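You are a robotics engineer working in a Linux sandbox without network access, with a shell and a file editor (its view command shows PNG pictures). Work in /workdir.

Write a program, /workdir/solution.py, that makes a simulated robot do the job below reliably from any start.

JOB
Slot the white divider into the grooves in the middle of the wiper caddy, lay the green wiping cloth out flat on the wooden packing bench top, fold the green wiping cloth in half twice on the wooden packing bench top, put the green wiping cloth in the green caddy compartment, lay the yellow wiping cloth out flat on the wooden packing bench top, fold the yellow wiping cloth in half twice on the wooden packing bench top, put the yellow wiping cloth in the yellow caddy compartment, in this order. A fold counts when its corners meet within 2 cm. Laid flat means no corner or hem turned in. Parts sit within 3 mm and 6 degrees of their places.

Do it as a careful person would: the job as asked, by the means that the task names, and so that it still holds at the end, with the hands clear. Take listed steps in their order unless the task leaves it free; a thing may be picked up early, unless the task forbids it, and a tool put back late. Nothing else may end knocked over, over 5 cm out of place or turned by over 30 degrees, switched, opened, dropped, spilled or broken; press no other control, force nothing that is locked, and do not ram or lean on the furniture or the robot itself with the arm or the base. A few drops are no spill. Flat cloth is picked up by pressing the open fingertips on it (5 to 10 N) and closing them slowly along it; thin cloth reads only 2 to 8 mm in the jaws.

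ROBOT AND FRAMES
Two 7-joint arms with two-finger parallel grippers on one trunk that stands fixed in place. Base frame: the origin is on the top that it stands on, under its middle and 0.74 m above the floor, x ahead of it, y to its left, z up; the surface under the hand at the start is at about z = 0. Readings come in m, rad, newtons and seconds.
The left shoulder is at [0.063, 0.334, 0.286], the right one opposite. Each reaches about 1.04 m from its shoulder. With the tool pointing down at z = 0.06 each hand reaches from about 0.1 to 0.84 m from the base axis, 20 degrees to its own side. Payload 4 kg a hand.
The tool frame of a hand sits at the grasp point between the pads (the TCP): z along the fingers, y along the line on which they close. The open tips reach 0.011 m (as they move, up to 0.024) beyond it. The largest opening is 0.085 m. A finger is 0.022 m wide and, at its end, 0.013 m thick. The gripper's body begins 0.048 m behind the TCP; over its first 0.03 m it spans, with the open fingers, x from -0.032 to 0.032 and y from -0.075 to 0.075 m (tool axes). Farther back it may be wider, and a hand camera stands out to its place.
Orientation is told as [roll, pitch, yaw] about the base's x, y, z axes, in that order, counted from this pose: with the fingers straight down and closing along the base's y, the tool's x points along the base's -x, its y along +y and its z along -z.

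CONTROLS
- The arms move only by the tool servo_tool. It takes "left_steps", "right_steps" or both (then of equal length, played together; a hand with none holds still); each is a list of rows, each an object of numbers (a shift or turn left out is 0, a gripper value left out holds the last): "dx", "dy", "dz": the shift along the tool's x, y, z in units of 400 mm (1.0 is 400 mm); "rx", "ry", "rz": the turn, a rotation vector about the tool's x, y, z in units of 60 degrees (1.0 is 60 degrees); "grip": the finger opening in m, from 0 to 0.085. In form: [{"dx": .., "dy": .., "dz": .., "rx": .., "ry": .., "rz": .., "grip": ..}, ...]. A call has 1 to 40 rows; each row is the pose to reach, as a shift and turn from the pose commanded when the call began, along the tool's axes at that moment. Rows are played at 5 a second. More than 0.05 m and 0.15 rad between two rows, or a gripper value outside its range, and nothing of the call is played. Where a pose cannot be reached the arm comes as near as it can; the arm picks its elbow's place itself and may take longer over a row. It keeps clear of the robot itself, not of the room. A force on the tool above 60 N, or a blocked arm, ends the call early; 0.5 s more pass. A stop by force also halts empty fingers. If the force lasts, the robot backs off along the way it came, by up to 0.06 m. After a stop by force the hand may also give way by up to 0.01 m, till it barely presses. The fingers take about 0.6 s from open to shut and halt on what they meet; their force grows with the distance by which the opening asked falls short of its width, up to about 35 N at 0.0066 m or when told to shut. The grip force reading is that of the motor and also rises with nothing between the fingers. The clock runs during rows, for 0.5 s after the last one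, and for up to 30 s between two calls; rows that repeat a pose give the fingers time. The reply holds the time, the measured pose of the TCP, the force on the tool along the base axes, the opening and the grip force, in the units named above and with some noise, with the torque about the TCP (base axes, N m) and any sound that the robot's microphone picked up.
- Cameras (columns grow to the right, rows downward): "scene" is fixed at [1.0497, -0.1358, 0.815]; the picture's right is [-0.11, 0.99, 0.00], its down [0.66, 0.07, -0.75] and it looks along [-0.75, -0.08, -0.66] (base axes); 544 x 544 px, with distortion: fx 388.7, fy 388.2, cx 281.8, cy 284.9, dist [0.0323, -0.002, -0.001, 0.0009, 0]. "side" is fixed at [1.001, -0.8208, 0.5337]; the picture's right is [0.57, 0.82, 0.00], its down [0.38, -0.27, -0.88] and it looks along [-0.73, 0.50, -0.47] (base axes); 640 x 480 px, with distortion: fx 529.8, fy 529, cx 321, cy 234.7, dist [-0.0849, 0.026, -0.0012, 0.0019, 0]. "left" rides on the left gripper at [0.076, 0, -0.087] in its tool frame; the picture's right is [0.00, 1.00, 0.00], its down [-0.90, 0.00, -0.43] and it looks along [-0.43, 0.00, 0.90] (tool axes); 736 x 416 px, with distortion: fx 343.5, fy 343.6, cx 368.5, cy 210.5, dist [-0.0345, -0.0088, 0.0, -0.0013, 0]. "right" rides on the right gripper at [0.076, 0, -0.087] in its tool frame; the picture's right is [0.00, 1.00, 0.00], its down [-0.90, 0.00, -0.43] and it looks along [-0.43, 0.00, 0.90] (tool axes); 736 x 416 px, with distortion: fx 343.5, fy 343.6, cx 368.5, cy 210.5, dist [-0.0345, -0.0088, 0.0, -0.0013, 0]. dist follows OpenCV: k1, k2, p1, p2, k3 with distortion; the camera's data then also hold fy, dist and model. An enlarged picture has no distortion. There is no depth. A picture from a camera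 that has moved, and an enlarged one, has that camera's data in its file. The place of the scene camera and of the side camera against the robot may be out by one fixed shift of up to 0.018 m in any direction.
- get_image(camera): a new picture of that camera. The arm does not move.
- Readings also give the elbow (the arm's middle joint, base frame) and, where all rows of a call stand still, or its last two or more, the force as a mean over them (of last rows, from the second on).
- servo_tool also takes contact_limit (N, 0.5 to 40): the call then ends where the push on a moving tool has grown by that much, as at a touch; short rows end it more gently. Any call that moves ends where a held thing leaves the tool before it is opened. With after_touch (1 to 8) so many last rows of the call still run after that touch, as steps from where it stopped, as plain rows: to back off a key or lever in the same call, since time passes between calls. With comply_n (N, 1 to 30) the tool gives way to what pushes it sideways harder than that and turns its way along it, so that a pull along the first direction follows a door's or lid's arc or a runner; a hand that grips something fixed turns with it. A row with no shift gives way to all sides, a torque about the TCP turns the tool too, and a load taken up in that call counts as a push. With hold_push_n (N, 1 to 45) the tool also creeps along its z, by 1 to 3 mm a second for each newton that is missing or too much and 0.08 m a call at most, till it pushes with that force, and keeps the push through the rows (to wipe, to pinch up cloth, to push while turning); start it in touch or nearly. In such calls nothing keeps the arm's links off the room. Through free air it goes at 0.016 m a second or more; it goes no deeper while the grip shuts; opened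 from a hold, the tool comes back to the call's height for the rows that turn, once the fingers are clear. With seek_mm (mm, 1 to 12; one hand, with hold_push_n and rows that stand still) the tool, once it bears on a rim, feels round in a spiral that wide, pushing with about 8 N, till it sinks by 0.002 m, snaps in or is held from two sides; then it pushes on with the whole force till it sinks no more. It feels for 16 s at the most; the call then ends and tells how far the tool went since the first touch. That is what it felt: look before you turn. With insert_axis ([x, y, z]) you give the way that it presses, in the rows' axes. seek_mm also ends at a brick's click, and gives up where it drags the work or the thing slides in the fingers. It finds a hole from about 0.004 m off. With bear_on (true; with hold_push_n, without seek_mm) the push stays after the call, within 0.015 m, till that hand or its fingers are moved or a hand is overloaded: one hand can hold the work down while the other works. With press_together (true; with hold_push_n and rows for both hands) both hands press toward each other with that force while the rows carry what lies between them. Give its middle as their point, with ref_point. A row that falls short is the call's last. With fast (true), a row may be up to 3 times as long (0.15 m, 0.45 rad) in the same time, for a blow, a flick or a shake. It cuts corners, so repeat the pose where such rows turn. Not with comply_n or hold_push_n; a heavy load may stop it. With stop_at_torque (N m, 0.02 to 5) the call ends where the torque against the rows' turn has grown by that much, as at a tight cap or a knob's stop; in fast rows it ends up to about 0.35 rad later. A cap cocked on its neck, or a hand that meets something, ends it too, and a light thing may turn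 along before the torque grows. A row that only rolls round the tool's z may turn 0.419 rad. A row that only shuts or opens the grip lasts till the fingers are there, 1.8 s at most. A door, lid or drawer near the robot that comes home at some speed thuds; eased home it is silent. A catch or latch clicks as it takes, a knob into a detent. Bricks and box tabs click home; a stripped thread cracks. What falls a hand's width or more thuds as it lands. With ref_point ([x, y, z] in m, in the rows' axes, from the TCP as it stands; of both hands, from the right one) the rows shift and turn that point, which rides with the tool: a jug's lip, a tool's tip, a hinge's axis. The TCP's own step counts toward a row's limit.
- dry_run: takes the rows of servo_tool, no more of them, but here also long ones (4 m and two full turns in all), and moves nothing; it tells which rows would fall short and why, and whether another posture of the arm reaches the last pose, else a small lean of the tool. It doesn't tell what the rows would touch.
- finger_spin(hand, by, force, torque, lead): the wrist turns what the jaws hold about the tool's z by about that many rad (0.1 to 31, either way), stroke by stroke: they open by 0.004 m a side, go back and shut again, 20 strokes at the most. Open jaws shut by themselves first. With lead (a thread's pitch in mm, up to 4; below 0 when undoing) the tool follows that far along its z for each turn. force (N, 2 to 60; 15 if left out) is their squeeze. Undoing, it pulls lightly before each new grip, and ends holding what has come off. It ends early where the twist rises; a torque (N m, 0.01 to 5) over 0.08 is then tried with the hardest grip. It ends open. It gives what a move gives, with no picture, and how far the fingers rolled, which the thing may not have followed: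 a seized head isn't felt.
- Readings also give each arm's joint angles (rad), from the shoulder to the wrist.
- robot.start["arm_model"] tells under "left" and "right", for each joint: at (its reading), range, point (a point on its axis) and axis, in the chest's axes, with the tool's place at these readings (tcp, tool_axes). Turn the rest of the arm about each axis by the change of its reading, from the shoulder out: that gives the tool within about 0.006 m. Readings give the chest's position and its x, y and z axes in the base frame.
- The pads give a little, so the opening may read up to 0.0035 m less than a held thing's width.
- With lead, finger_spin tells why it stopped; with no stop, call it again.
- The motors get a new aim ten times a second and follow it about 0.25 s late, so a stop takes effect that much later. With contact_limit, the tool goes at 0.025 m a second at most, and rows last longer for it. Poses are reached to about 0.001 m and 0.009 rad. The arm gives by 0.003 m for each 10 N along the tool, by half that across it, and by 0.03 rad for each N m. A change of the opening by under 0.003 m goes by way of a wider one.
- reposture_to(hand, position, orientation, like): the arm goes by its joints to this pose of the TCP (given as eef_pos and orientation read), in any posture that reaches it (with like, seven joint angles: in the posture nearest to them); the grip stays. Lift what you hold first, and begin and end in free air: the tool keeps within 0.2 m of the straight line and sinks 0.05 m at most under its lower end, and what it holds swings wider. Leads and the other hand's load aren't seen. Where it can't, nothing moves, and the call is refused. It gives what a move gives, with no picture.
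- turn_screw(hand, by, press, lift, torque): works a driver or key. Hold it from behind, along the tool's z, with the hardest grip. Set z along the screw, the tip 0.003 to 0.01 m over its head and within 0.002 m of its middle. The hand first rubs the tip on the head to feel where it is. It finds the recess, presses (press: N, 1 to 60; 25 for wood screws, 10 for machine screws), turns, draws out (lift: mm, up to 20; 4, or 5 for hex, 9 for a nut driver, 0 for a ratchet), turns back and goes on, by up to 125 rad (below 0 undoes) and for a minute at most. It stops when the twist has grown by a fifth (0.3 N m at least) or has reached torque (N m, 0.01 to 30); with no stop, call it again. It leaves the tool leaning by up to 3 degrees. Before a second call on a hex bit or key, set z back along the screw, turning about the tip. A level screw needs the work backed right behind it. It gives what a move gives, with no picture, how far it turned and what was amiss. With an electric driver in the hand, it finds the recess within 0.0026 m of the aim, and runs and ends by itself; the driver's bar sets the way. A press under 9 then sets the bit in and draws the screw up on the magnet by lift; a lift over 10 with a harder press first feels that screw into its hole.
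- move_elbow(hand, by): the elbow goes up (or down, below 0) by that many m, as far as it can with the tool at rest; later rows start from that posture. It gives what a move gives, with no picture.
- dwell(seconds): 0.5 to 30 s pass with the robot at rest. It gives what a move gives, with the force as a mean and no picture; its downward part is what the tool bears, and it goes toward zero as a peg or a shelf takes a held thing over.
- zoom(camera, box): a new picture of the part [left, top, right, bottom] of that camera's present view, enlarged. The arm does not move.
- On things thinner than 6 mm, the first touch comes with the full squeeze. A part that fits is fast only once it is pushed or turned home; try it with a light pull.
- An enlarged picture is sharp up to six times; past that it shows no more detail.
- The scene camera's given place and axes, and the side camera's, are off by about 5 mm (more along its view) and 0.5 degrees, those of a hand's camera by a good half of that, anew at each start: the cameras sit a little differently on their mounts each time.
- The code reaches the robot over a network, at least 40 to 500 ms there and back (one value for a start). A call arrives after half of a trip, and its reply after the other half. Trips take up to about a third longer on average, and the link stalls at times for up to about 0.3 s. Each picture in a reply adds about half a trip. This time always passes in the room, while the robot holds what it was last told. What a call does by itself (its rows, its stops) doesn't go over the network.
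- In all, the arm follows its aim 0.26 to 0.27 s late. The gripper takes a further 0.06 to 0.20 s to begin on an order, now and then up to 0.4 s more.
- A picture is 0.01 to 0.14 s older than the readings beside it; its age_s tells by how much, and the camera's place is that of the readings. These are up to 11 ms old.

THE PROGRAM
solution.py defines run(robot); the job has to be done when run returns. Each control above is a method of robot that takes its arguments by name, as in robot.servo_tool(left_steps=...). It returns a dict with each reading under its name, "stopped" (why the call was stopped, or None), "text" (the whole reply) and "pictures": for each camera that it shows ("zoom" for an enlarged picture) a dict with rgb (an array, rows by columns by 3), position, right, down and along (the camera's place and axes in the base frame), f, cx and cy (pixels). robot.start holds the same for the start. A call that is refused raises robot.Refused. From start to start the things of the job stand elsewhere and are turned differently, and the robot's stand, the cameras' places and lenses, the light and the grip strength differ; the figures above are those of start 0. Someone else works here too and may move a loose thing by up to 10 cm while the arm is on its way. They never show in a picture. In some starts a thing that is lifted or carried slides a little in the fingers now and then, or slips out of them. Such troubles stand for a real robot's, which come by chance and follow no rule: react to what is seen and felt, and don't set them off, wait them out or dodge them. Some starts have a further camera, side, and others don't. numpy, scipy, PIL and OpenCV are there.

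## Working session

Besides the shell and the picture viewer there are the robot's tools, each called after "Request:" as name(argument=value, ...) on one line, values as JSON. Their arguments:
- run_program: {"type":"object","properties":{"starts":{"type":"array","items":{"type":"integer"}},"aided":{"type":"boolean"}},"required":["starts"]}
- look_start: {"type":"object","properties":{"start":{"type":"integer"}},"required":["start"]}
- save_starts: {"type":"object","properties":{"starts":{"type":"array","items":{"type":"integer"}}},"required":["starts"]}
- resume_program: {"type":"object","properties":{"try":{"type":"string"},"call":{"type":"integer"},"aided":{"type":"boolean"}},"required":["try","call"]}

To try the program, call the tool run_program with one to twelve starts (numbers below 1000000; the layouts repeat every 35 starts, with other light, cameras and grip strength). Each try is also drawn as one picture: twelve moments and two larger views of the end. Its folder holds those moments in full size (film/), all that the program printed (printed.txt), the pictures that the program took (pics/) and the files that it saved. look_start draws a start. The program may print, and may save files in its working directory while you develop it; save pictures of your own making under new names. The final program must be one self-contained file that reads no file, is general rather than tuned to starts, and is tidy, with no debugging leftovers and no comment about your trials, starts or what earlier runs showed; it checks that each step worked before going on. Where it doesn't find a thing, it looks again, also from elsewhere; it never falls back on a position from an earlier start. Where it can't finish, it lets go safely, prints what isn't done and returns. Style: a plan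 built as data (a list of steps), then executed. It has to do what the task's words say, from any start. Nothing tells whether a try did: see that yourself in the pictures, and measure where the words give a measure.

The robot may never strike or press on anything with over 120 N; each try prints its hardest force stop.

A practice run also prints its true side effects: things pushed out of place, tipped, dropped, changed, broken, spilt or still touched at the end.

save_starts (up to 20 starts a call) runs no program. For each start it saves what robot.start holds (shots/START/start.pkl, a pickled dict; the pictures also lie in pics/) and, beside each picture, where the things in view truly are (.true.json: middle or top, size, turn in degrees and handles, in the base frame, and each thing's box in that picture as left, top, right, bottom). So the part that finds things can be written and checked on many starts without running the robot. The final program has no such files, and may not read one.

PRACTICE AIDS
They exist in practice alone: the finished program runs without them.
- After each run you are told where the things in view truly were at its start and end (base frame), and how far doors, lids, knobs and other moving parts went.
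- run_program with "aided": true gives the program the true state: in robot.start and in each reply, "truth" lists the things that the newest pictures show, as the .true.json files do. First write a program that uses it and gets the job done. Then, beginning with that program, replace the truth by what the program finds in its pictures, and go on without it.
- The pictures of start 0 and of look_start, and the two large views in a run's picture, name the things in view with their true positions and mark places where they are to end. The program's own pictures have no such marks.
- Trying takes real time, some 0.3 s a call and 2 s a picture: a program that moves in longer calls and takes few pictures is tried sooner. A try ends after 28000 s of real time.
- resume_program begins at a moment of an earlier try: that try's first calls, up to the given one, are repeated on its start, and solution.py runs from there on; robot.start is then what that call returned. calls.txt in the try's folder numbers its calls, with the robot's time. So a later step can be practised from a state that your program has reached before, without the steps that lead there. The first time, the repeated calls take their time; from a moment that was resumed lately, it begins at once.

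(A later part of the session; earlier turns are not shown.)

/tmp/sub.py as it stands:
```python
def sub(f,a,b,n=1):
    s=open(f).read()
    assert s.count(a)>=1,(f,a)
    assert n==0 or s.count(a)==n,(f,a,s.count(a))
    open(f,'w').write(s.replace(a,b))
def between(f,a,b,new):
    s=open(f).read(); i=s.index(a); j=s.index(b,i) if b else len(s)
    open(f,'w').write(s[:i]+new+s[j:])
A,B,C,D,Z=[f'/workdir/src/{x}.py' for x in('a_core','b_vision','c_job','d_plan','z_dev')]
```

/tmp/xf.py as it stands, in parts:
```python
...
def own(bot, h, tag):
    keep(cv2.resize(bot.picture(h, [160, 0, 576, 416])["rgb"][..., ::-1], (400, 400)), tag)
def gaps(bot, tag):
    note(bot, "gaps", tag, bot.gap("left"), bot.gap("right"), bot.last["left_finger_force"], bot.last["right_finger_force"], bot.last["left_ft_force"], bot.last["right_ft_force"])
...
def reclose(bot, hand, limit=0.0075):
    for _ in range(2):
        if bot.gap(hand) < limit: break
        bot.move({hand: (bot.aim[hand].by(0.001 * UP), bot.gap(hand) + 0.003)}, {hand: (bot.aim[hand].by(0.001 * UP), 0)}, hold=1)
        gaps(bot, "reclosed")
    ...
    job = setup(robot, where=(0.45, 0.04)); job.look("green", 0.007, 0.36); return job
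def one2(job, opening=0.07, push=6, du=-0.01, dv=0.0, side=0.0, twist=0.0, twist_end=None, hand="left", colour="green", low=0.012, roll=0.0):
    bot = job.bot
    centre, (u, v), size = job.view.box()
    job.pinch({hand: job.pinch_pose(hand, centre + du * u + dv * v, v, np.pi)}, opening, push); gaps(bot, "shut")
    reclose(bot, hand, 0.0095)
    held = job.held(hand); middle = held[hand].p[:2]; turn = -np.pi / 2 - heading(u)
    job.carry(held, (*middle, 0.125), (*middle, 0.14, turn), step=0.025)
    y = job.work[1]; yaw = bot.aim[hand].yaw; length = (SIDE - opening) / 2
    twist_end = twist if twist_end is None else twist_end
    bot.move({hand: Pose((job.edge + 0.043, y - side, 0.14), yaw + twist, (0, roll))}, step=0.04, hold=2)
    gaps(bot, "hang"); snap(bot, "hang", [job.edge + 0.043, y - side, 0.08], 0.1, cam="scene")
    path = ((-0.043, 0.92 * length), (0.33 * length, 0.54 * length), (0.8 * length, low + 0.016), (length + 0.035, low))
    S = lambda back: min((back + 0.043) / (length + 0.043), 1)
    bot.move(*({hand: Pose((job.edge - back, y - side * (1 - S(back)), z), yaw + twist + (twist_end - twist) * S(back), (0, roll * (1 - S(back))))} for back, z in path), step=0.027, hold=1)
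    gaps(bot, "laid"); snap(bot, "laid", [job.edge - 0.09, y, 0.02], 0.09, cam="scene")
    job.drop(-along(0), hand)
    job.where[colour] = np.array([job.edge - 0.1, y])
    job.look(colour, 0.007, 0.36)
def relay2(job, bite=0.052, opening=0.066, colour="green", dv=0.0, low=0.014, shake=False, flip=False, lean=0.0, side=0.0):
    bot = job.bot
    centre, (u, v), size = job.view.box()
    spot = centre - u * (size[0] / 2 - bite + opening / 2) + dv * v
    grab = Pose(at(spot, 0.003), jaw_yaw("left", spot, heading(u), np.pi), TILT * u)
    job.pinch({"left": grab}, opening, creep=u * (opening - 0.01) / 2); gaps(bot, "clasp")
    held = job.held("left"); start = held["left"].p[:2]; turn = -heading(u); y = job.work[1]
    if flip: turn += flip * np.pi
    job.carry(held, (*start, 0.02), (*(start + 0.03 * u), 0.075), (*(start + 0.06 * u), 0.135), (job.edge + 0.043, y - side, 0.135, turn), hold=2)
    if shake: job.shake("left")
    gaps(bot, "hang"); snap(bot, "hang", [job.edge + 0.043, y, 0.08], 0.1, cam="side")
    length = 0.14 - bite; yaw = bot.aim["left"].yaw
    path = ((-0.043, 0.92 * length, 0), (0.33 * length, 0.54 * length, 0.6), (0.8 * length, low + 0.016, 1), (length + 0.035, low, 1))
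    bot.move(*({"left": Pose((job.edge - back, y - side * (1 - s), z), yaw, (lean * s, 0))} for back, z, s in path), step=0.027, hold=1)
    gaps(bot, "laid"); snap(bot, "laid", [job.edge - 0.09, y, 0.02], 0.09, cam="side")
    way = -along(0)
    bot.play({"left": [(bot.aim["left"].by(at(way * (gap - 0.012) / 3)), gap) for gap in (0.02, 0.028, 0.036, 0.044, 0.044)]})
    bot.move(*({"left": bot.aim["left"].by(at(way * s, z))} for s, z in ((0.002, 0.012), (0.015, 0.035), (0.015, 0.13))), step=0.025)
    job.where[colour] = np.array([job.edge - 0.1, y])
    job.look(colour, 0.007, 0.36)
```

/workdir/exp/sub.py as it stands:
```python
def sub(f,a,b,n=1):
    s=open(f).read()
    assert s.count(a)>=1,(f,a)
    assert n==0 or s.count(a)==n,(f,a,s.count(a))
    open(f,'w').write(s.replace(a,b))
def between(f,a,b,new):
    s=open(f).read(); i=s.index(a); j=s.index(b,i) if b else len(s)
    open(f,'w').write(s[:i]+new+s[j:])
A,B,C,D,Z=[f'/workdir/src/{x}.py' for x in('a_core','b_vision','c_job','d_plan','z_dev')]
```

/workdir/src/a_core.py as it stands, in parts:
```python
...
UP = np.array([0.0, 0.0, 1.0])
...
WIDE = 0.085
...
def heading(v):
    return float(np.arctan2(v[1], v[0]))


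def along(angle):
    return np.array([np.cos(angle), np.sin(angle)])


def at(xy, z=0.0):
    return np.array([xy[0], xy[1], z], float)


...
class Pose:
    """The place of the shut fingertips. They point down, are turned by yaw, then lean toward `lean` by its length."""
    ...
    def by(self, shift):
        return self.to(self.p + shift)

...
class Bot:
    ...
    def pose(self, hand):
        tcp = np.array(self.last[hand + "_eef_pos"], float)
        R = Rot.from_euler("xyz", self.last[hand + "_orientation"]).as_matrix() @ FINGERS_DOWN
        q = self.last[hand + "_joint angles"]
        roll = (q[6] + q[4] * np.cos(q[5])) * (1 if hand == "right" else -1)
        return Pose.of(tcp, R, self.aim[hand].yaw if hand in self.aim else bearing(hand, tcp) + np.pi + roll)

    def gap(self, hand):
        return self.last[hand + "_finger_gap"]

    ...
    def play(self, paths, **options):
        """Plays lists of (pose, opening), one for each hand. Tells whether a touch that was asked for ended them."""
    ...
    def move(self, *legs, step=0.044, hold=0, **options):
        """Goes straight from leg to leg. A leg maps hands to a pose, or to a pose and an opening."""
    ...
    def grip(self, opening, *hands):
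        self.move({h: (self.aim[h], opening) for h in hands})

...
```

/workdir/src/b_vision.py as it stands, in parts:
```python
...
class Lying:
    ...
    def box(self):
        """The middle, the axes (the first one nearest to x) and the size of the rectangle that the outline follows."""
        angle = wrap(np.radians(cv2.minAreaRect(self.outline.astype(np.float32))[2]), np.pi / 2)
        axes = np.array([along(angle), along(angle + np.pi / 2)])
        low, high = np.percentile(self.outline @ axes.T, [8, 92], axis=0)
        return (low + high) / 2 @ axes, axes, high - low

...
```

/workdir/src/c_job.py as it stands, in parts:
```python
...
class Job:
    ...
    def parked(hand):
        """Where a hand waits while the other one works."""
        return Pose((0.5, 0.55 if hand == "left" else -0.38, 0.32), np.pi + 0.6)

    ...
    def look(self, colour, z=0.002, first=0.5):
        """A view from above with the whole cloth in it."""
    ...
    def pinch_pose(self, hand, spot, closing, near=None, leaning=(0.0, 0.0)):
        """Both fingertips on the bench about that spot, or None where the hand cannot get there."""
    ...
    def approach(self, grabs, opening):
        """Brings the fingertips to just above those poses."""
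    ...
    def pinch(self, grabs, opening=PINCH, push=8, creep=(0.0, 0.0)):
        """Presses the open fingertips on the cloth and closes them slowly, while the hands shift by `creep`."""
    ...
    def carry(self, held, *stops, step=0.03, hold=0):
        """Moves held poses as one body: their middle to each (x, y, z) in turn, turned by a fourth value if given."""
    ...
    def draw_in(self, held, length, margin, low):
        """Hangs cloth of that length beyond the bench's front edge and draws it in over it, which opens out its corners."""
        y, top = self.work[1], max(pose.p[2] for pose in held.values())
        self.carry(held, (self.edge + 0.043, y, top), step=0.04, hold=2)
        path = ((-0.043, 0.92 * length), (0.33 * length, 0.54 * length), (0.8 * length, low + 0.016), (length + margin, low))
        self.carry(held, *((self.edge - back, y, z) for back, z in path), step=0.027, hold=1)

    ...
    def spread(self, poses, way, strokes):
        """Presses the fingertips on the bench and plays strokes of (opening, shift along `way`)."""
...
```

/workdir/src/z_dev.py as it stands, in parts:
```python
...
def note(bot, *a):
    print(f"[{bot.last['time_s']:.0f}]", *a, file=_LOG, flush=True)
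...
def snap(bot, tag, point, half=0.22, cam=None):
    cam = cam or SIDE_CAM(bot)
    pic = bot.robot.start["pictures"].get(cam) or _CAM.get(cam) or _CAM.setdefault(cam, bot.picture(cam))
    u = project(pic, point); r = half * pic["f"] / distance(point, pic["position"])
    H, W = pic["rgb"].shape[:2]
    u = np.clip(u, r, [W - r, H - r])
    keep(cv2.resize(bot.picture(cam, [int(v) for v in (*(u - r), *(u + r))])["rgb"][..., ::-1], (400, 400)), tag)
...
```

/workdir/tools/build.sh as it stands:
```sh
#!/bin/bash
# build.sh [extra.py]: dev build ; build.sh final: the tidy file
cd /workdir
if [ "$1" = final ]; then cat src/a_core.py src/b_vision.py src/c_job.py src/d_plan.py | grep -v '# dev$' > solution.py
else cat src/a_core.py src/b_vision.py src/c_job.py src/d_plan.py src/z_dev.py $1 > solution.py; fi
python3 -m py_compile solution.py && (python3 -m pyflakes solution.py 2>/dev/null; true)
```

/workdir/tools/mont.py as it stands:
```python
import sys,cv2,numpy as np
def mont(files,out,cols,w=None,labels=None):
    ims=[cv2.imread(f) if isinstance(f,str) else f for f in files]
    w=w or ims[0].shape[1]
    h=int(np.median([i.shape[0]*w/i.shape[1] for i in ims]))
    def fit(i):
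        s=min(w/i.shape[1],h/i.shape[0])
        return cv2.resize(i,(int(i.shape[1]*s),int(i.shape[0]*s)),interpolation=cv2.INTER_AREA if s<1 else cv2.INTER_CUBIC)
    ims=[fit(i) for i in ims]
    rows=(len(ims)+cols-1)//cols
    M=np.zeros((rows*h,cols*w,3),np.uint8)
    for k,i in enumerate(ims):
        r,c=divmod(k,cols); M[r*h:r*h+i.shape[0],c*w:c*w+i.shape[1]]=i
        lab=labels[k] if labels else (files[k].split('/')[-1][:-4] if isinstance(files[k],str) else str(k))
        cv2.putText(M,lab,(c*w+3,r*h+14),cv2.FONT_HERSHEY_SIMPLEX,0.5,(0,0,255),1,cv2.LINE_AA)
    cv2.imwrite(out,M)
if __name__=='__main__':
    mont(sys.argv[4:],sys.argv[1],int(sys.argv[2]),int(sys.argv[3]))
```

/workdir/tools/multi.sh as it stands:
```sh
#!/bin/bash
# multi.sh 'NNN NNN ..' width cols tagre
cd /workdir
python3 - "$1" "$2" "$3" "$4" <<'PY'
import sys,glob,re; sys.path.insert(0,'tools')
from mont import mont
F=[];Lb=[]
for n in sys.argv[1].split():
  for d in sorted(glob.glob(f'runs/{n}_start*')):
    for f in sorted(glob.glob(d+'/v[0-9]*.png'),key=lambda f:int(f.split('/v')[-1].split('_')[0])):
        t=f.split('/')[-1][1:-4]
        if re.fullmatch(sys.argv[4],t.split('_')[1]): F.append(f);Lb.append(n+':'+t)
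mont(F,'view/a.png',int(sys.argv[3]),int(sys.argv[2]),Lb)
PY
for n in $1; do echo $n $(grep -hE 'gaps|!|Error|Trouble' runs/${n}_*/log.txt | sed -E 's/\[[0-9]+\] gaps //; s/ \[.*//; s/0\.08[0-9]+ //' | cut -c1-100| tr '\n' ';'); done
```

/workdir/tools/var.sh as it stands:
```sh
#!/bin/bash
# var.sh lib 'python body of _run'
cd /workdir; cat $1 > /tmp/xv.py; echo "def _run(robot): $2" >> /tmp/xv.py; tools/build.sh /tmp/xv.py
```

View /workdir/view/a.png

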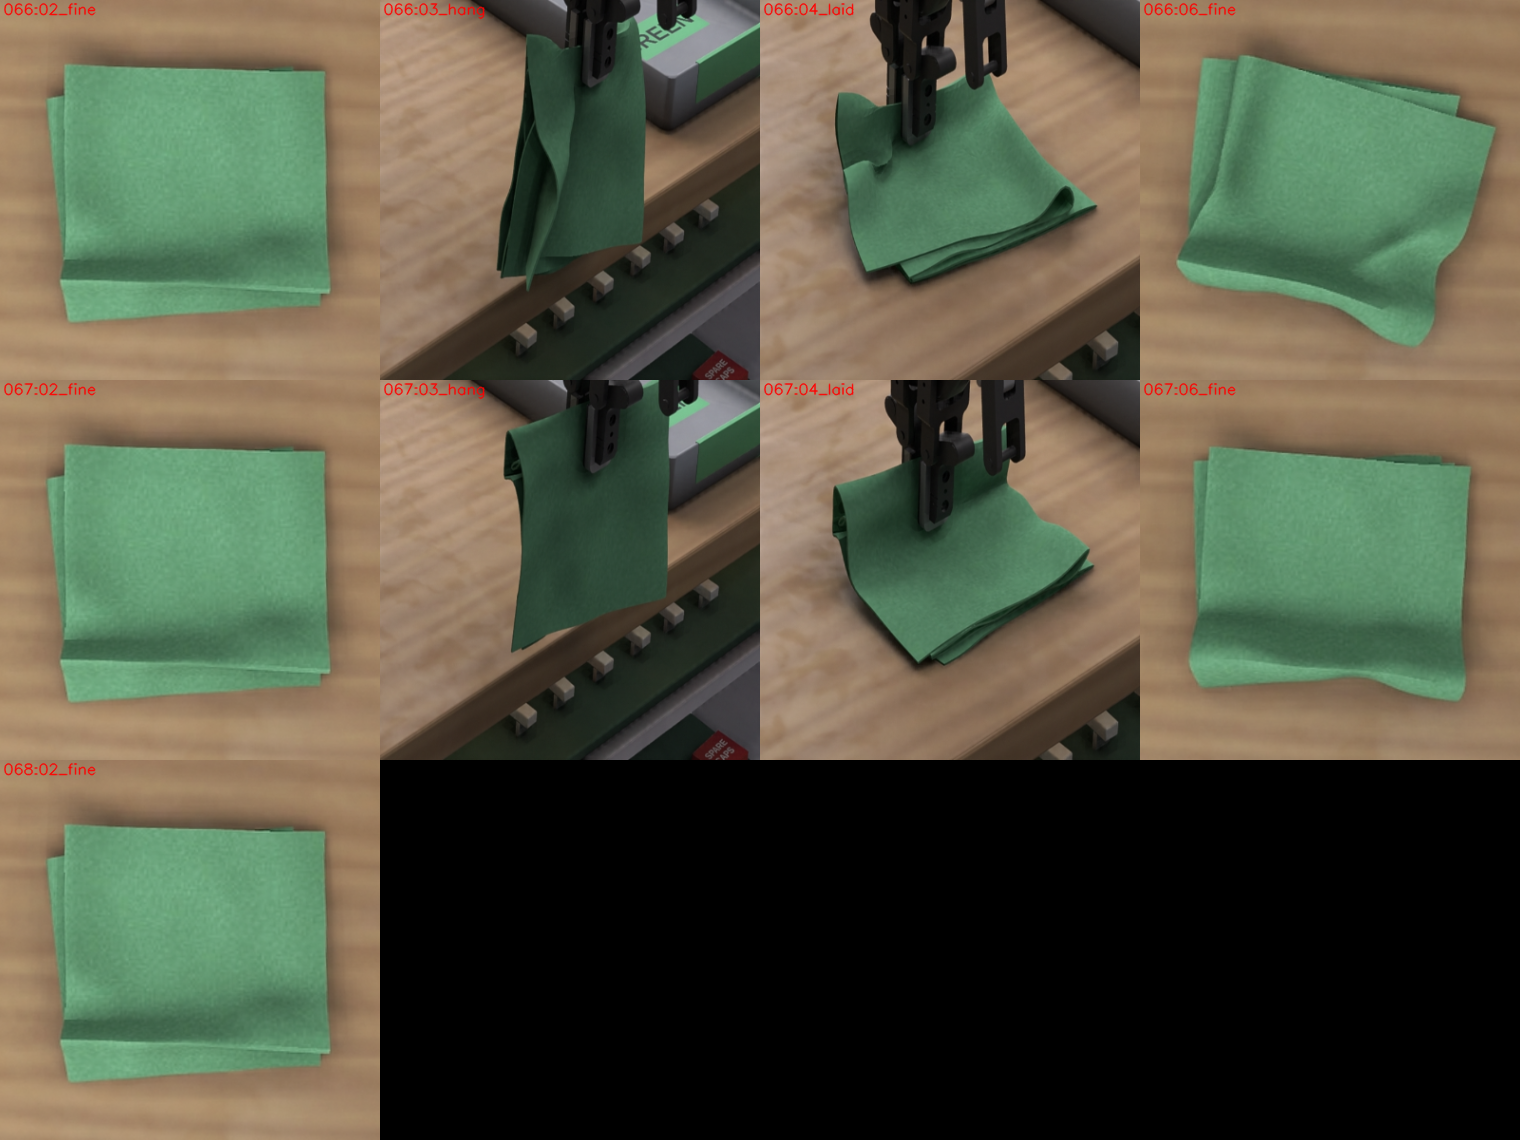

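```bash
cd /workdir; cat >> /tmp/xf.py <<'EOF'
def handover(job, opening=0.07, push=6, du=-0.01, dv=0.0, first="left", colour="green", below=0.045, deep=0.048, together=0.0, low=0.014):
    bot = job.bot
    second = "right" if first == "left" else "left"; sense = 1 if first == "left" else -1
    centre, (u, v), size = job.view.box()
    job.pinch({first: job.pinch_pose(first, centre + du * u + dv * v, v, np.pi)}, opening, push); gaps(bot, "shut")
    reclose(bot, first, 0.0095)
    held = job.held(first); middle = held[first].p[:2]
    d = along(sense * (np.pi / 2 - 0.3)); turn = heading(d) - heading(u)
    top = np.array([0.5, 0.03 * sense, 0.27])
    job.carry(held, (*middle, 0.125), step=0.025)
    clamp = Pose(top + at(-d * (0.068 - deep), -below), heading(d) + np.pi, d * 1.45)
    one = Pose(top, held[first].yaw + turn)
    bot.move({first: one, second: (clamp.by(-0.11 * clamp.R[:, 2]), WIDE)}, hold=2)
    gaps(bot, "hang"); own(bot, second, "hang"); snap(bot, "hang", top - (0, 0, 0.05), 0.12, cam="scene")
    bot.move({second: clamp}, step=0.025)
    bot.move(*({second: (clamp, g)} for g in (0.06, 0.04, 0.02, 0, 0)), hold=2)
    gaps(bot, "clamp"); snap(bot, "clamp", top - (0, 0, 0.05), 0.12, cam="scene")
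    if together:
        def swung(pose, a):
            R = Rot.from_rotvec([-d[1] * a, d[0] * a, 0]).as_matrix()
            return Pose(clamp.p + R @ (pose.p - clamp.p), pose.yaw, pose.lean - d * a)
        bot.move(*({first: swung(one, a), second: swung(clamp, a)} for a in np.linspace(0, together, 8)[1:]))
    bot.grip(0.045, first)
    a = bot.aim[first]
    bot.move({first: a.by(-0.06 * a.R[:, 2])})
    snap(bot, "free", top - (0, 0, 0.05), 0.12, cam="scene")
    y = job.work[1]
    bot.move({first: job.parked(first)})
    yaw = sense * np.pi / 2 + np.pi
    bot.move({second: Pose(clamp.p, clamp.yaw)}, {second: Pose((job.edge + 0.043, y, 0.14), yaw)}, hold=2)
    gaps(bot, "hang"); snap(bot, "hang", [job.edge + 0.043, y, 0.08], 0.1, cam="scene")
    job.draw_in(job.held(second), 0.137 - deep + 0.005, 0.03, low)
    gaps(bot, "laid"); snap(bot, "laid", [job.edge - 0.09, y, 0.02], 0.09, cam="scene")
    way = -along(0)
    bot.play({second: [(bot.aim[second].by(at(way * (gap - 0.012) / 3)), gap) for gap in (0.02, 0.028, 0.036, 0.044, 0.044)]})
    bot.move(*({second: bot.aim[second].by(at(way * s, z))} for s, z in ((0.002, 0.012), (0.015, 0.035), (0.015, 0.13))), step=0.025)
    job.where[colour] = np.array([job.edge - 0.1, y])
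    job.look(colour, 0.007, 0.36)
    snap(bot, "folded", [*job.view.centre, 0.0], 0.09, cam="scene")
EOF
tools/var.sh /tmp/xf.py 'job = start(robot); handover(job)'
```

```text
(no output)
```

Request:
resume_program(try="048_start8", call=56)

```text
start 8: the program ran to its end; ended at 193 s after 31 calls; force stops 0; side effects: none; picture: runs/069_start8/film.png
truly, at the start (base frame, m): white divider middle [0.415, 0.525, 0.018], turned 48.0 degrees; green wiping cloth middle [0.404, -0.317, 0.016]; wooden packing bench top top [0.17, 0.175, 0.0], turned -90.0 degrees; green caddy compartment top [0.44, 0.315, 0.004], turned 90.0 degrees; yellow wiping cloth middle [0.132, -0.185, 0.021]; yellow caddy compartment top [0.25, 0.315, 0.004], turned 90.0 degrees; wiper caddy middle [0.345, 0.315, 0.02], turned 90.0 degrees
truly, at the end (base frame, m): white divider middle [0.415, 0.525, 0.018], turned 48.0 degrees; green wiping cloth middle [0.444, 0.044, 0.011]; wooden packing bench top top [0.17, 0.175, 0.0], turned -90.0 degrees; green caddy compartment top [0.44, 0.315, 0.004], turned 90.0 degrees; yellow wiping cloth middle [0.132, -0.185, 0.021]; yellow caddy compartment top [0.25, 0.315, 0.004], turned 90.0 degrees; wiper caddy middle [0.345, 0.315, 0.02], turned 90.0 degrees
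```

```bash
cd /workdir; tools/multi.sh '069' 380 4 'hang|laid|fine|clamp|free|folded'
```

```text
069 shut 0.0068 9.5 0.1;hang 0.0064 7.0 0.1;clamp 0.0064 0.0036 7.7 32.7;hang 0.0449 0.0036 0.1 33.0;laid 0.0449 0.0042 0.0 33.2;
```

View /workdir/view/a.png

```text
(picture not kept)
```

```bash
cd /workdir; python3 - <<'EOF'
exec(open('/tmp/sub.py').read())
f='/tmp/xf.py'
sub(f,'hand="left", colour="green", low=0.012, roll=0.0):','hand="left", colour="green", low=0.012, roll=0.0, skew=0.0):')
s=open(f).read(); i=s.index('def one2('); j=s.index('def relay2(')
b=s[i:j].replace('centre + du * u + dv * v, v, np.pi)','centre + du * u + dv * v, along(heading(v) - skew), np.pi)').replace('turn = -np.pi / 2 - heading(u)','turn = -np.pi / 2 - heading(u) + skew')
open(f,'w').write(s[:i]+b+s[j:])
EOF
tools/var.sh /tmp/xf.py 'job = start(robot); one2(job, skew=0.15, du=-0.012, dv=0.002)'
```

```text
(no output)
```

Request:
resume_program(try="048_start8", call=56)

```text
start 8: the program ran to its end; ended at 162 s after 18 calls; force stops 0; side effects: none; picture: runs/070_start8/film.png
truly, at the start (base frame, m): white divider middle [0.415, 0.525, 0.018], turned 48.0 degrees; green wiping cloth middle [0.404, -0.317, 0.016]; wooden packing bench top top [0.17, 0.175, 0.0], turned -90.0 degrees; green caddy compartment top [0.44, 0.315, 0.004], turned 90.0 degrees; yellow wiping cloth middle [0.132, -0.185, 0.021]; yellow caddy compartment top [0.25, 0.315, 0.004], turned 90.0 degrees; wiper caddy middle [0.345, 0.315, 0.02], turned 90.0 degrees
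truly, at the end (base frame, m): white divider middle [0.415, 0.525, 0.018], turned 48.0 degrees; green wiping cloth middle [0.454, 0.029, 0.005]; wooden packing bench top top [0.17, 0.175, 0.0], turned -90.0 degrees; green caddy compartment top [0.44, 0.315, 0.004], turned 90.0 degrees; yellow wiping cloth middle [0.132, -0.185, 0.021]; yellow caddy compartment top [0.25, 0.315, 0.004], turned 90.0 degrees; wiper caddy middle [0.345, 0.315, 0.02], turned 90.0 degrees
```

```bash
cd /workdir; tools/var.sh /tmp/xf.py 'job = start(robot); one2(job, skew=0.3, du=-0.012, dv=0.002)'
```

```text
(no output)
```

Request:
resume_program(try="048_start8", call=56)

```text
start 8: the program ran to its end; ended at 169 s after 18 calls; force stops 0; side effects: none; picture: runs/071_start8/film.png
truly, at the start (base frame, m): white divider middle [0.415, 0.525, 0.018], turned 48.0 degrees; green wiping cloth middle [0.404, -0.317, 0.016]; wooden packing bench top top [0.17, 0.175, 0.0], turned -90.0 degrees; green caddy compartment top [0.44, 0.315, 0.004], turned 90.0 degrees; yellow wiping cloth middle [0.132, -0.185, 0.021]; yellow caddy compartment top [0.25, 0.315, 0.004], turned 90.0 degrees; wiper caddy middle [0.345, 0.315, 0.02], turned 90.0 degrees
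truly, at the end (base frame, m): white divider middle [0.415, 0.525, 0.018], turned 48.0 degrees; green wiping cloth middle [0.463, 0.034, 0.012]; wooden packing bench top top [0.17, 0.175, 0.0], turned -90.0 degrees; green caddy compartment top [0.44, 0.315, 0.004], turned 90.0 degrees; yellow wiping cloth middle [0.132, -0.185, 0.021]; yellow caddy compartment top [0.25, 0.315, 0.004], turned 90.0 degrees; wiper caddy middle [0.345, 0.315, 0.02], turned 90.0 degrees
```

```bash
cd /workdir; ls runs | tail -3; tools/multi.sh '070 071' 380 3 'hang|laid|fine'
```

```text
069_start8
070_start8
071_start8
070 shut 0.0079 31.5 0.1;hang 0.0079 29.8 0.2;laid 0.0079 30.6 0.0;
071 shut 0.0064 6.9 0.1;hang 0.0061 5.0 0.0;laid 0.0061 5.1 0.1;
```

View /workdir/view/a.png

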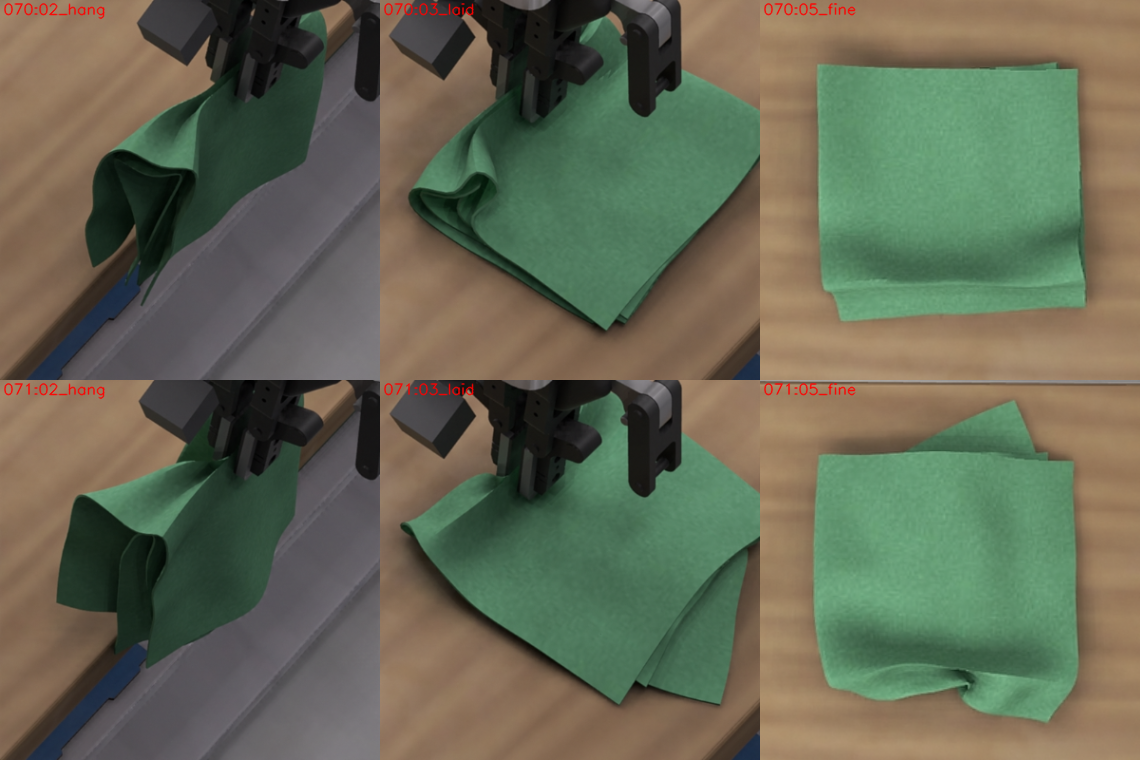

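```bash
cd /workdir; cat >> /tmp/xf.py <<'EOF'
def pinch_slow(job, grabs, opening, push, per=0.005):
    bot = job.bot
    job.approach(grabs, opening)
    bot.play({h: [(bot.aim[h].by(-0.004 * UP), opening)] * 6 for h in grabs}, hold_push_n=push)
    f0 = bot.last["left_ft_force"][2]
    stages = np.r_[np.linspace(0, 1, round(opening / per) + 1)[1:], 1]
    bot.play({h: [(bot.aim[h], opening * (1 - s)) for s in stages] for h in grabs}, hold_push_n=push)
    f1 = bot.last["left_ft_force"][2]
    bot.move({h: (bot.aim[h], 0) for h in grabs}, hold=1)
    return f0, f1
def modes(job, trials):
    bot = job.bot
    for k, (opening, push, per, dv) in enumerate(trials):
        centre, (u, v), size = job.view.box()
        f = pinch_slow(job, {"left": job.pinch_pose("left", centre - 0.012 * u + dv * v, along(heading(v) - 0.15), np.pi)}, opening, push, per)
        g0, n0, z = bot.gap("left"), bot.last["left_finger_force"], bot.aim["left"].p[2]
        if n0 < 22: bot.move({"left": (bot.aim["left"], g0 + 0.003)}, {"left": (bot.aim["left"], 0)}, hold=1)
        note(bot, "gaps", (opening, push, per, dv), f, round(z, 4), g0, n0, "->", bot.gap("left"), bot.last["left_finger_force"])
        own(bot, "left", "pinch")
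        job.spread(job.held("left"), v, [(gap, 0) for gap in np.linspace(0, min(opening + 0.006, WIDE), 11)])
        job.look("green", 0.0034, 0.36)
EOF
tools/var.sh /tmp/xf.py 'job = start(robot); modes(job, [(0.07, 12, 0.005, 0), (0.07, 12, 0.005, 0.06), (0.07, 12, 0.005, -0.06), (0.08, 12, 0.005, 0)])'
```

```text
(no output)
```

Request:
resume_program(try="048_start8", call=56)

```text
start 8: the program ran to its end; ended at 242 s after 48 calls; force stops 0; side effects: none; picture: runs/072_start8/film.png
truly, at the start (base frame, m): white divider middle [0.415, 0.525, 0.018], turned 48.0 degrees; green wiping cloth middle [0.404, -0.317, 0.016]; wooden packing bench top top [0.17, 0.175, 0.0], turned -90.0 degrees; green caddy compartment top [0.44, 0.315, 0.004], turned 90.0 degrees; yellow wiping cloth middle [0.132, -0.185, 0.021]; yellow caddy compartment top [0.25, 0.315, 0.004], turned 90.0 degrees; wiper caddy middle [0.345, 0.315, 0.02], turned 90.0 degrees
truly, at the end (base frame, m): white divider middle [0.415, 0.525, 0.018], turned 48.0 degrees; green wiping cloth middle [0.449, 0.044, 0.003]; wooden packing bench top top [0.17, 0.175, 0.0], turned -90.0 degrees; green caddy compartment top [0.44, 0.315, 0.004], turned 90.0 degrees; yellow wiping cloth middle [0.132, -0.185, 0.021]; yellow caddy compartment top [0.25, 0.315, 0.004], turned 90.0 degrees; wiper caddy middle [0.345, 0.315, 0.02], turned 90.0 degrees
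truly, parts that move: blue sample box left front ear turns from 90 (shut) to 0 (open) degrees: -0 at the start, -0 to -0 on the way, -0 at the end
```

```bash
cd /workdir; tools/var.sh /tmp/xf.py 'job = start(robot); modes(job, [(0.07, 6, 0.0025, 0), (0.07, 6, 0.0025, 0.06), (0.07, 6, 0.0025, -0.06), (0.08, 6, 0.0025, 0)])'
```

```text
(no output)
```

Request:
resume_program(try="048_start8", call=56)

```text
start 8: the program ran to its end; ended at 236 s after 43 calls; force stops 0; side effects: none; picture: runs/073_start8/film.png
truly, at the start (base frame, m): white divider middle [0.415, 0.525, 0.018], turned 48.0 degrees; green wiping cloth middle [0.404, -0.317, 0.016]; wooden packing bench top top [0.17, 0.175, 0.0], turned -90.0 degrees; green caddy compartment top [0.44, 0.315, 0.004], turned 90.0 degrees; yellow wiping cloth middle [0.132, -0.185, 0.021]; yellow caddy compartment top [0.25, 0.315, 0.004], turned 90.0 degrees; wiper caddy middle [0.345, 0.315, 0.02], turned 90.0 degrees
truly, at the end (base frame, m): white divider middle [0.415, 0.525, 0.018], turned 48.0 degrees; green wiping cloth middle [0.452, 0.047, 0.004]; wooden packing bench top top [0.17, 0.175, 0.0], turned -90.0 degrees; green caddy compartment top [0.44, 0.315, 0.004], turned 90.0 degrees; yellow wiping cloth middle [0.132, -0.185, 0.021]; yellow caddy compartment top [0.25, 0.315, 0.004], turned 90.0 degrees; wiper caddy middle [0.345, 0.315, 0.02], turned 90.0 degrees
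truly, parts that move: blue sample box left front ear turns from 90 (shut) to 0 (open) degrees: -0 at the start, -0 to -0 on the way, -0 at the end
```

```bash
cd /workdir; tools/multi.sh '072 073' 250 6 'pinch|g' >/dev/null; grep -h gaps runs/07[23]*/log.txt
```

```text
[153] gaps (0.07, 12, 0.005, 0) (11.6, 11.1) 0.0021 0.0044 6.4 -> 0.0037 32.7
[177] gaps (0.07, 12, 0.005, 0.06) (10.5, 12.6) 0.0022 0.0032 13.9 -> 0.0032 33.1
[207] gaps (0.07, 12, 0.005, -0.06) (13.6, 11.5) 0.002 0.0056 5.3 -> 0.003 21.8
[231] gaps (0.08, 12, 0.005, 0) (10.6, 11.8) 0.0021 0.0042 7.2 -> 0.0037 32.4
[148] gaps (0.07, 6, 0.0025, 0) (7.2, 5.5) 0.0026 0.0083 23.0 -> 0.0083 23.0
[171] gaps (0.07, 6, 0.0025, 0.06) (4.4, 6.6) 0.0021 0.0035 32.9 -> 0.0035 32.9
[200] gaps (0.07, 6, 0.0025, -0.06) (5.9, 6.0) 0.0023 0.0031 32.8 -> 0.0031 32.8
[227] gaps (0.08, 6, 0.0025, 0) (7.0, 5.3) 0.0022 0.0043 32.2 -> 0.0043 32.2
```

View /workdir/view/a.png

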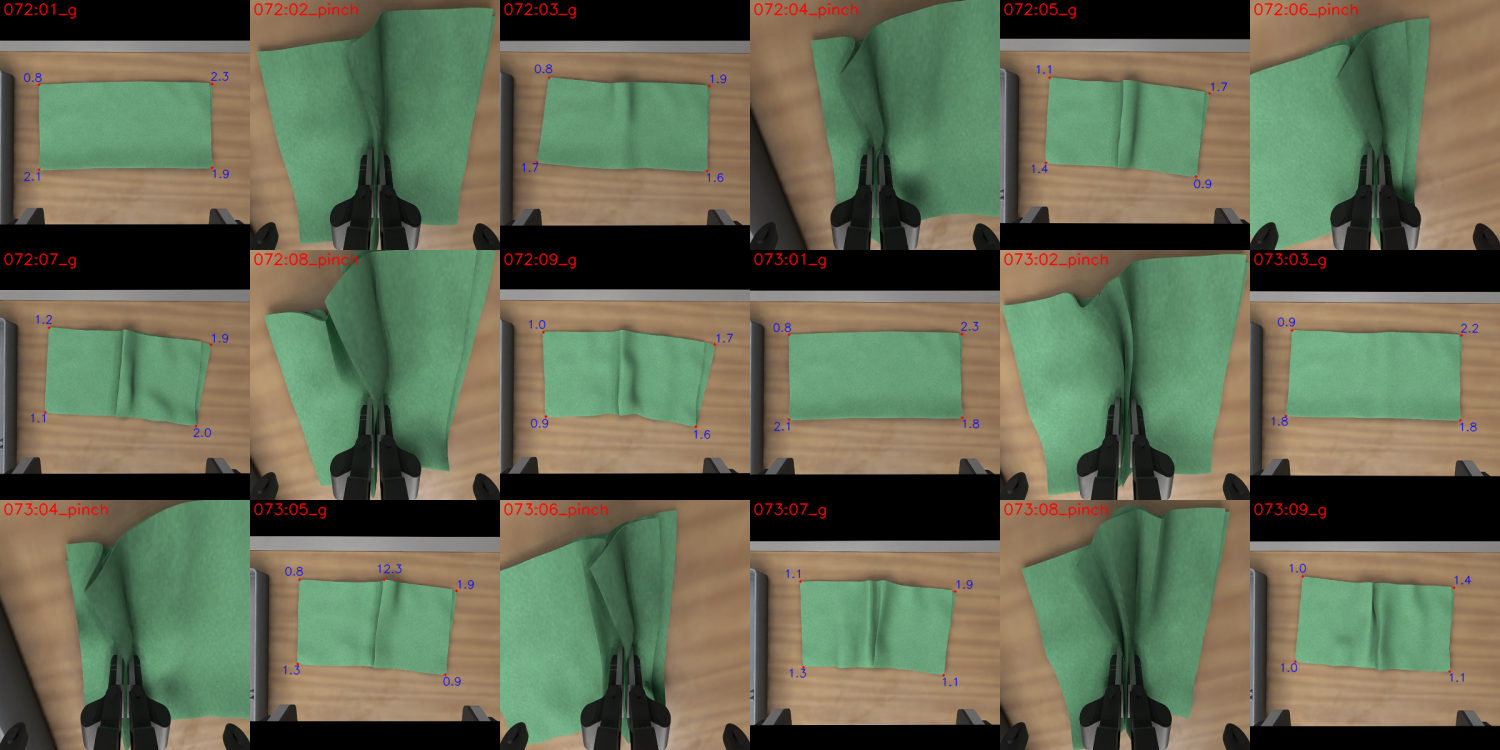

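```bash
cd /workdir; cat >> /tmp/xf.py <<'EOF'
def reclose(bot, hand, limit=None):
    for _ in range(2):
        if bot.last[hand + "_finger_force"] > 20: break
        bot.move({hand: (bot.aim[hand], bot.gap(hand) + 0.003)}, {hand: (bot.aim[hand], 0)}, hold=1)
        gaps(bot, "reclosed")
EOF
tools/var.sh /tmp/xf.py 'job = start(robot); one2(job, push=12, skew=0.0, du=-0.008, dv=0.002)'
```

```text
(no output)
```

Request:
resume_program(try="048_start8", call=56)

```text
start 8: the program ran to its end; ended at 165 s after 18 calls; force stops 0; side effects: none; picture: runs/074_start8/film.png
truly, at the start (base frame, m): white divider middle [0.415, 0.525, 0.018], turned 48.0 degrees; green wiping cloth middle [0.404, -0.317, 0.016]; wooden packing bench top top [0.17, 0.175, 0.0], turned -90.0 degrees; green caddy compartment top [0.44, 0.315, 0.004], turned 90.0 degrees; yellow wiping cloth middle [0.132, -0.185, 0.021]; yellow caddy compartment top [0.25, 0.315, 0.004], turned 90.0 degrees; wiper caddy middle [0.345, 0.315, 0.02], turned 90.0 degrees
truly, at the end (base frame, m): white divider middle [0.415, 0.525, 0.018], turned 48.0 degrees; green wiping cloth middle [0.452, 0.035, 0.005]; wooden packing bench top top [0.17, 0.175, 0.0], turned -90.0 degrees; green caddy compartment top [0.44, 0.315, 0.004], turned 90.0 degrees; yellow wiping cloth middle [0.132, -0.185, 0.021]; yellow caddy compartment top [0.25, 0.315, 0.004], turned 90.0 degrees; wiper caddy middle [0.345, 0.315, 0.02], turned 90.0 degrees
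```

```bash
cd /workdir; tools/var.sh /tmp/xf.py 'job = start(robot); one2(job, push=12, opening=0.06, skew=0.0, du=0.0, dv=0.002)'
```

```text
(no output)
```

Request:
resume_program(try="048_start8", call=56)

```text
start 8: the program ran to its end; ended at 173 s after 21 calls; force stops 0; side effects: none; picture: runs/075_start8/film.png
truly, at the start (base frame, m): white divider middle [0.415, 0.525, 0.018], turned 48.0 degrees; green wiping cloth middle [0.404, -0.317, 0.016]; wooden packing bench top top [0.17, 0.175, 0.0], turned -90.0 degrees; green caddy compartment top [0.44, 0.315, 0.004], turned 90.0 degrees; yellow wiping cloth middle [0.132, -0.185, 0.021]; yellow caddy compartment top [0.25, 0.315, 0.004], turned 90.0 degrees; wiper caddy middle [0.345, 0.315, 0.02], turned 90.0 degrees
truly, at the end (base frame, m): white divider middle [0.415, 0.525, 0.018], turned 48.0 degrees; green wiping cloth middle [0.488, 0.043, 0.011]; wooden packing bench top top [0.17, 0.175, 0.0], turned -90.0 degrees; green caddy compartment top [0.44, 0.315, 0.004], turned 90.0 degrees; yellow wiping cloth middle [0.132, -0.185, 0.021]; yellow caddy compartment top [0.25, 0.315, 0.004], turned 90.0 degrees; wiper caddy middle [0.345, 0.315, 0.02], turned 90.0 degrees
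```

```bash
cd /workdir; tools/var.sh /tmp/xf.py 'job = start(robot); one2(job, push=4, skew=0.15, du=-0.01, dv=0.002)'
```

```text
(no output)
```

Request:
resume_program(try="048_start8", call=56)

```text
start 8: the program ran to its end; ended at 162 s after 18 calls; force stops 0; side effects: none; picture: runs/076_start8/film.png
truly, at the start (base frame, m): white divider middle [0.415, 0.525, 0.018], turned 48.0 degrees; green wiping cloth middle [0.404, -0.317, 0.016]; wooden packing bench top top [0.17, 0.175, 0.0], turned -90.0 degrees; green caddy compartment top [0.44, 0.315, 0.004], turned 90.0 degrees; yellow wiping cloth middle [0.132, -0.185, 0.021]; yellow caddy compartment top [0.25, 0.315, 0.004], turned 90.0 degrees; wiper caddy middle [0.345, 0.315, 0.02], turned 90.0 degrees
truly, at the end (base frame, m): white divider middle [0.415, 0.525, 0.018], turned 48.0 degrees; green wiping cloth middle [0.452, 0.03, 0.005]; wooden packing bench top top [0.17, 0.175, 0.0], turned -90.0 degrees; green caddy compartment top [0.44, 0.315, 0.004], turned 90.0 degrees; yellow wiping cloth middle [0.132, -0.185, 0.021]; yellow caddy compartment top [0.25, 0.315, 0.004], turned 90.0 degrees; wiper caddy middle [0.345, 0.315, 0.02], turned 90.0 degrees
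```

```bash
cd /workdir; tools/multi.sh '074 075 076' 380 3 'hang|laid|fine'
```

```text
074 shut 0.0076 33.0 0.1;hang 0.0069 32.3 0.1;laid 0.0069 33.2 0.1;
075 shut 0.0051 4.1 0.0;reclosed 0.0023 33.0 0.1;hang 0.0023 33.3 0.2;laid 0.0023 33.1 0.0;
076 shut 0.0079 30.1 0.0;hang 0.0077 28.1 0.0;laid 0.0077 28.6 0.1;
```

View /workdir/view/a.png

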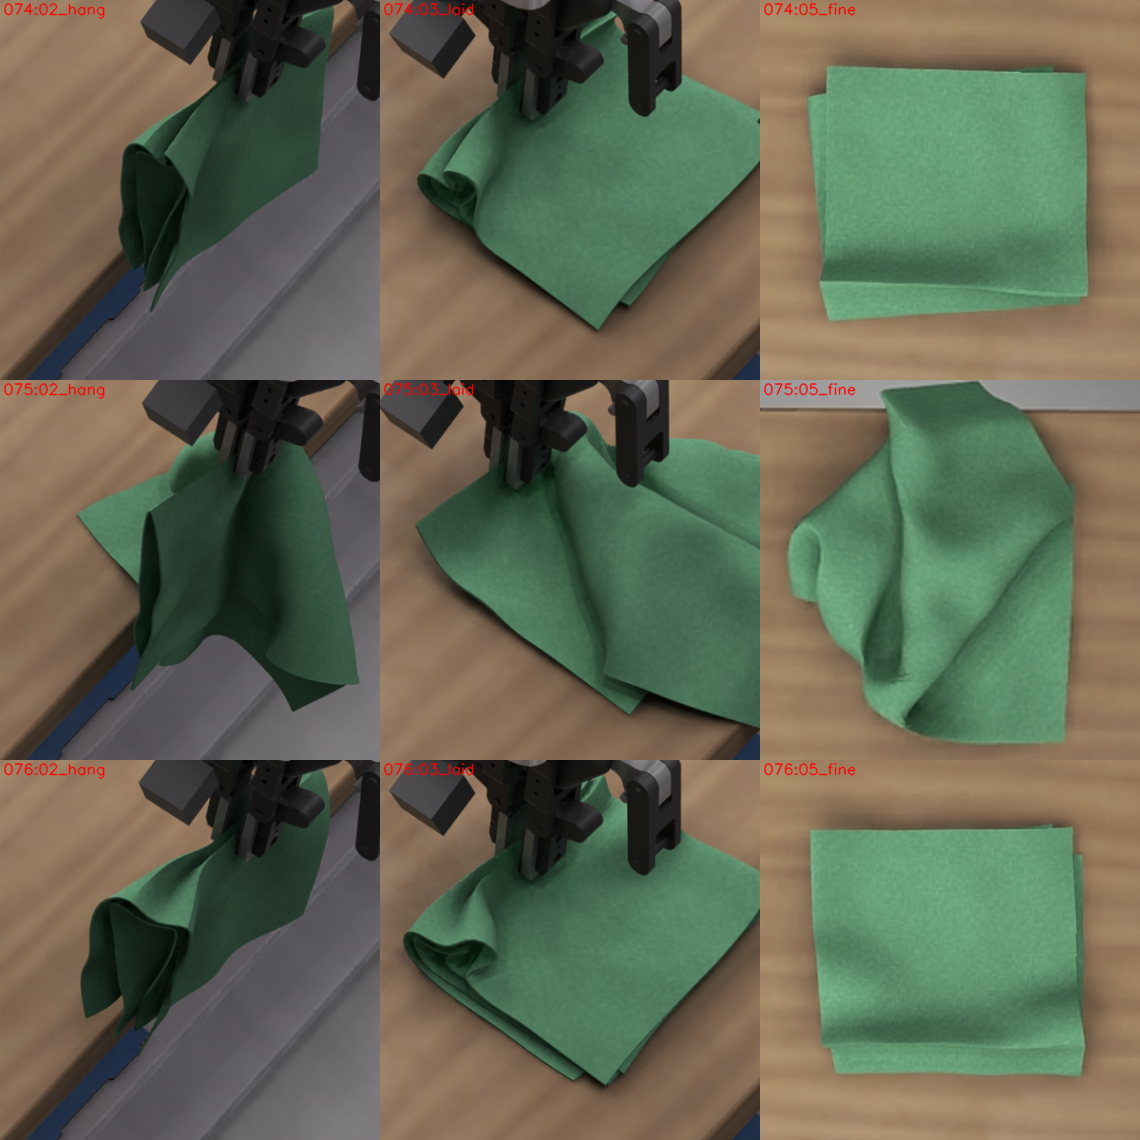

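```bash
cd /workdir; tools/multi.sh '050' 380 4 '.*' ; grep -h 'free end' runs/050*/log.txt
```

```text
050 clasp 0.0068 12.2 0.0;hang 0.0061 9.2 0.1;placed 0.0047 32.7 0.0;open 0.0704 0.1 0.0;
[159] free end [0.535, 0.052] 0.118 0.138 0.002
```

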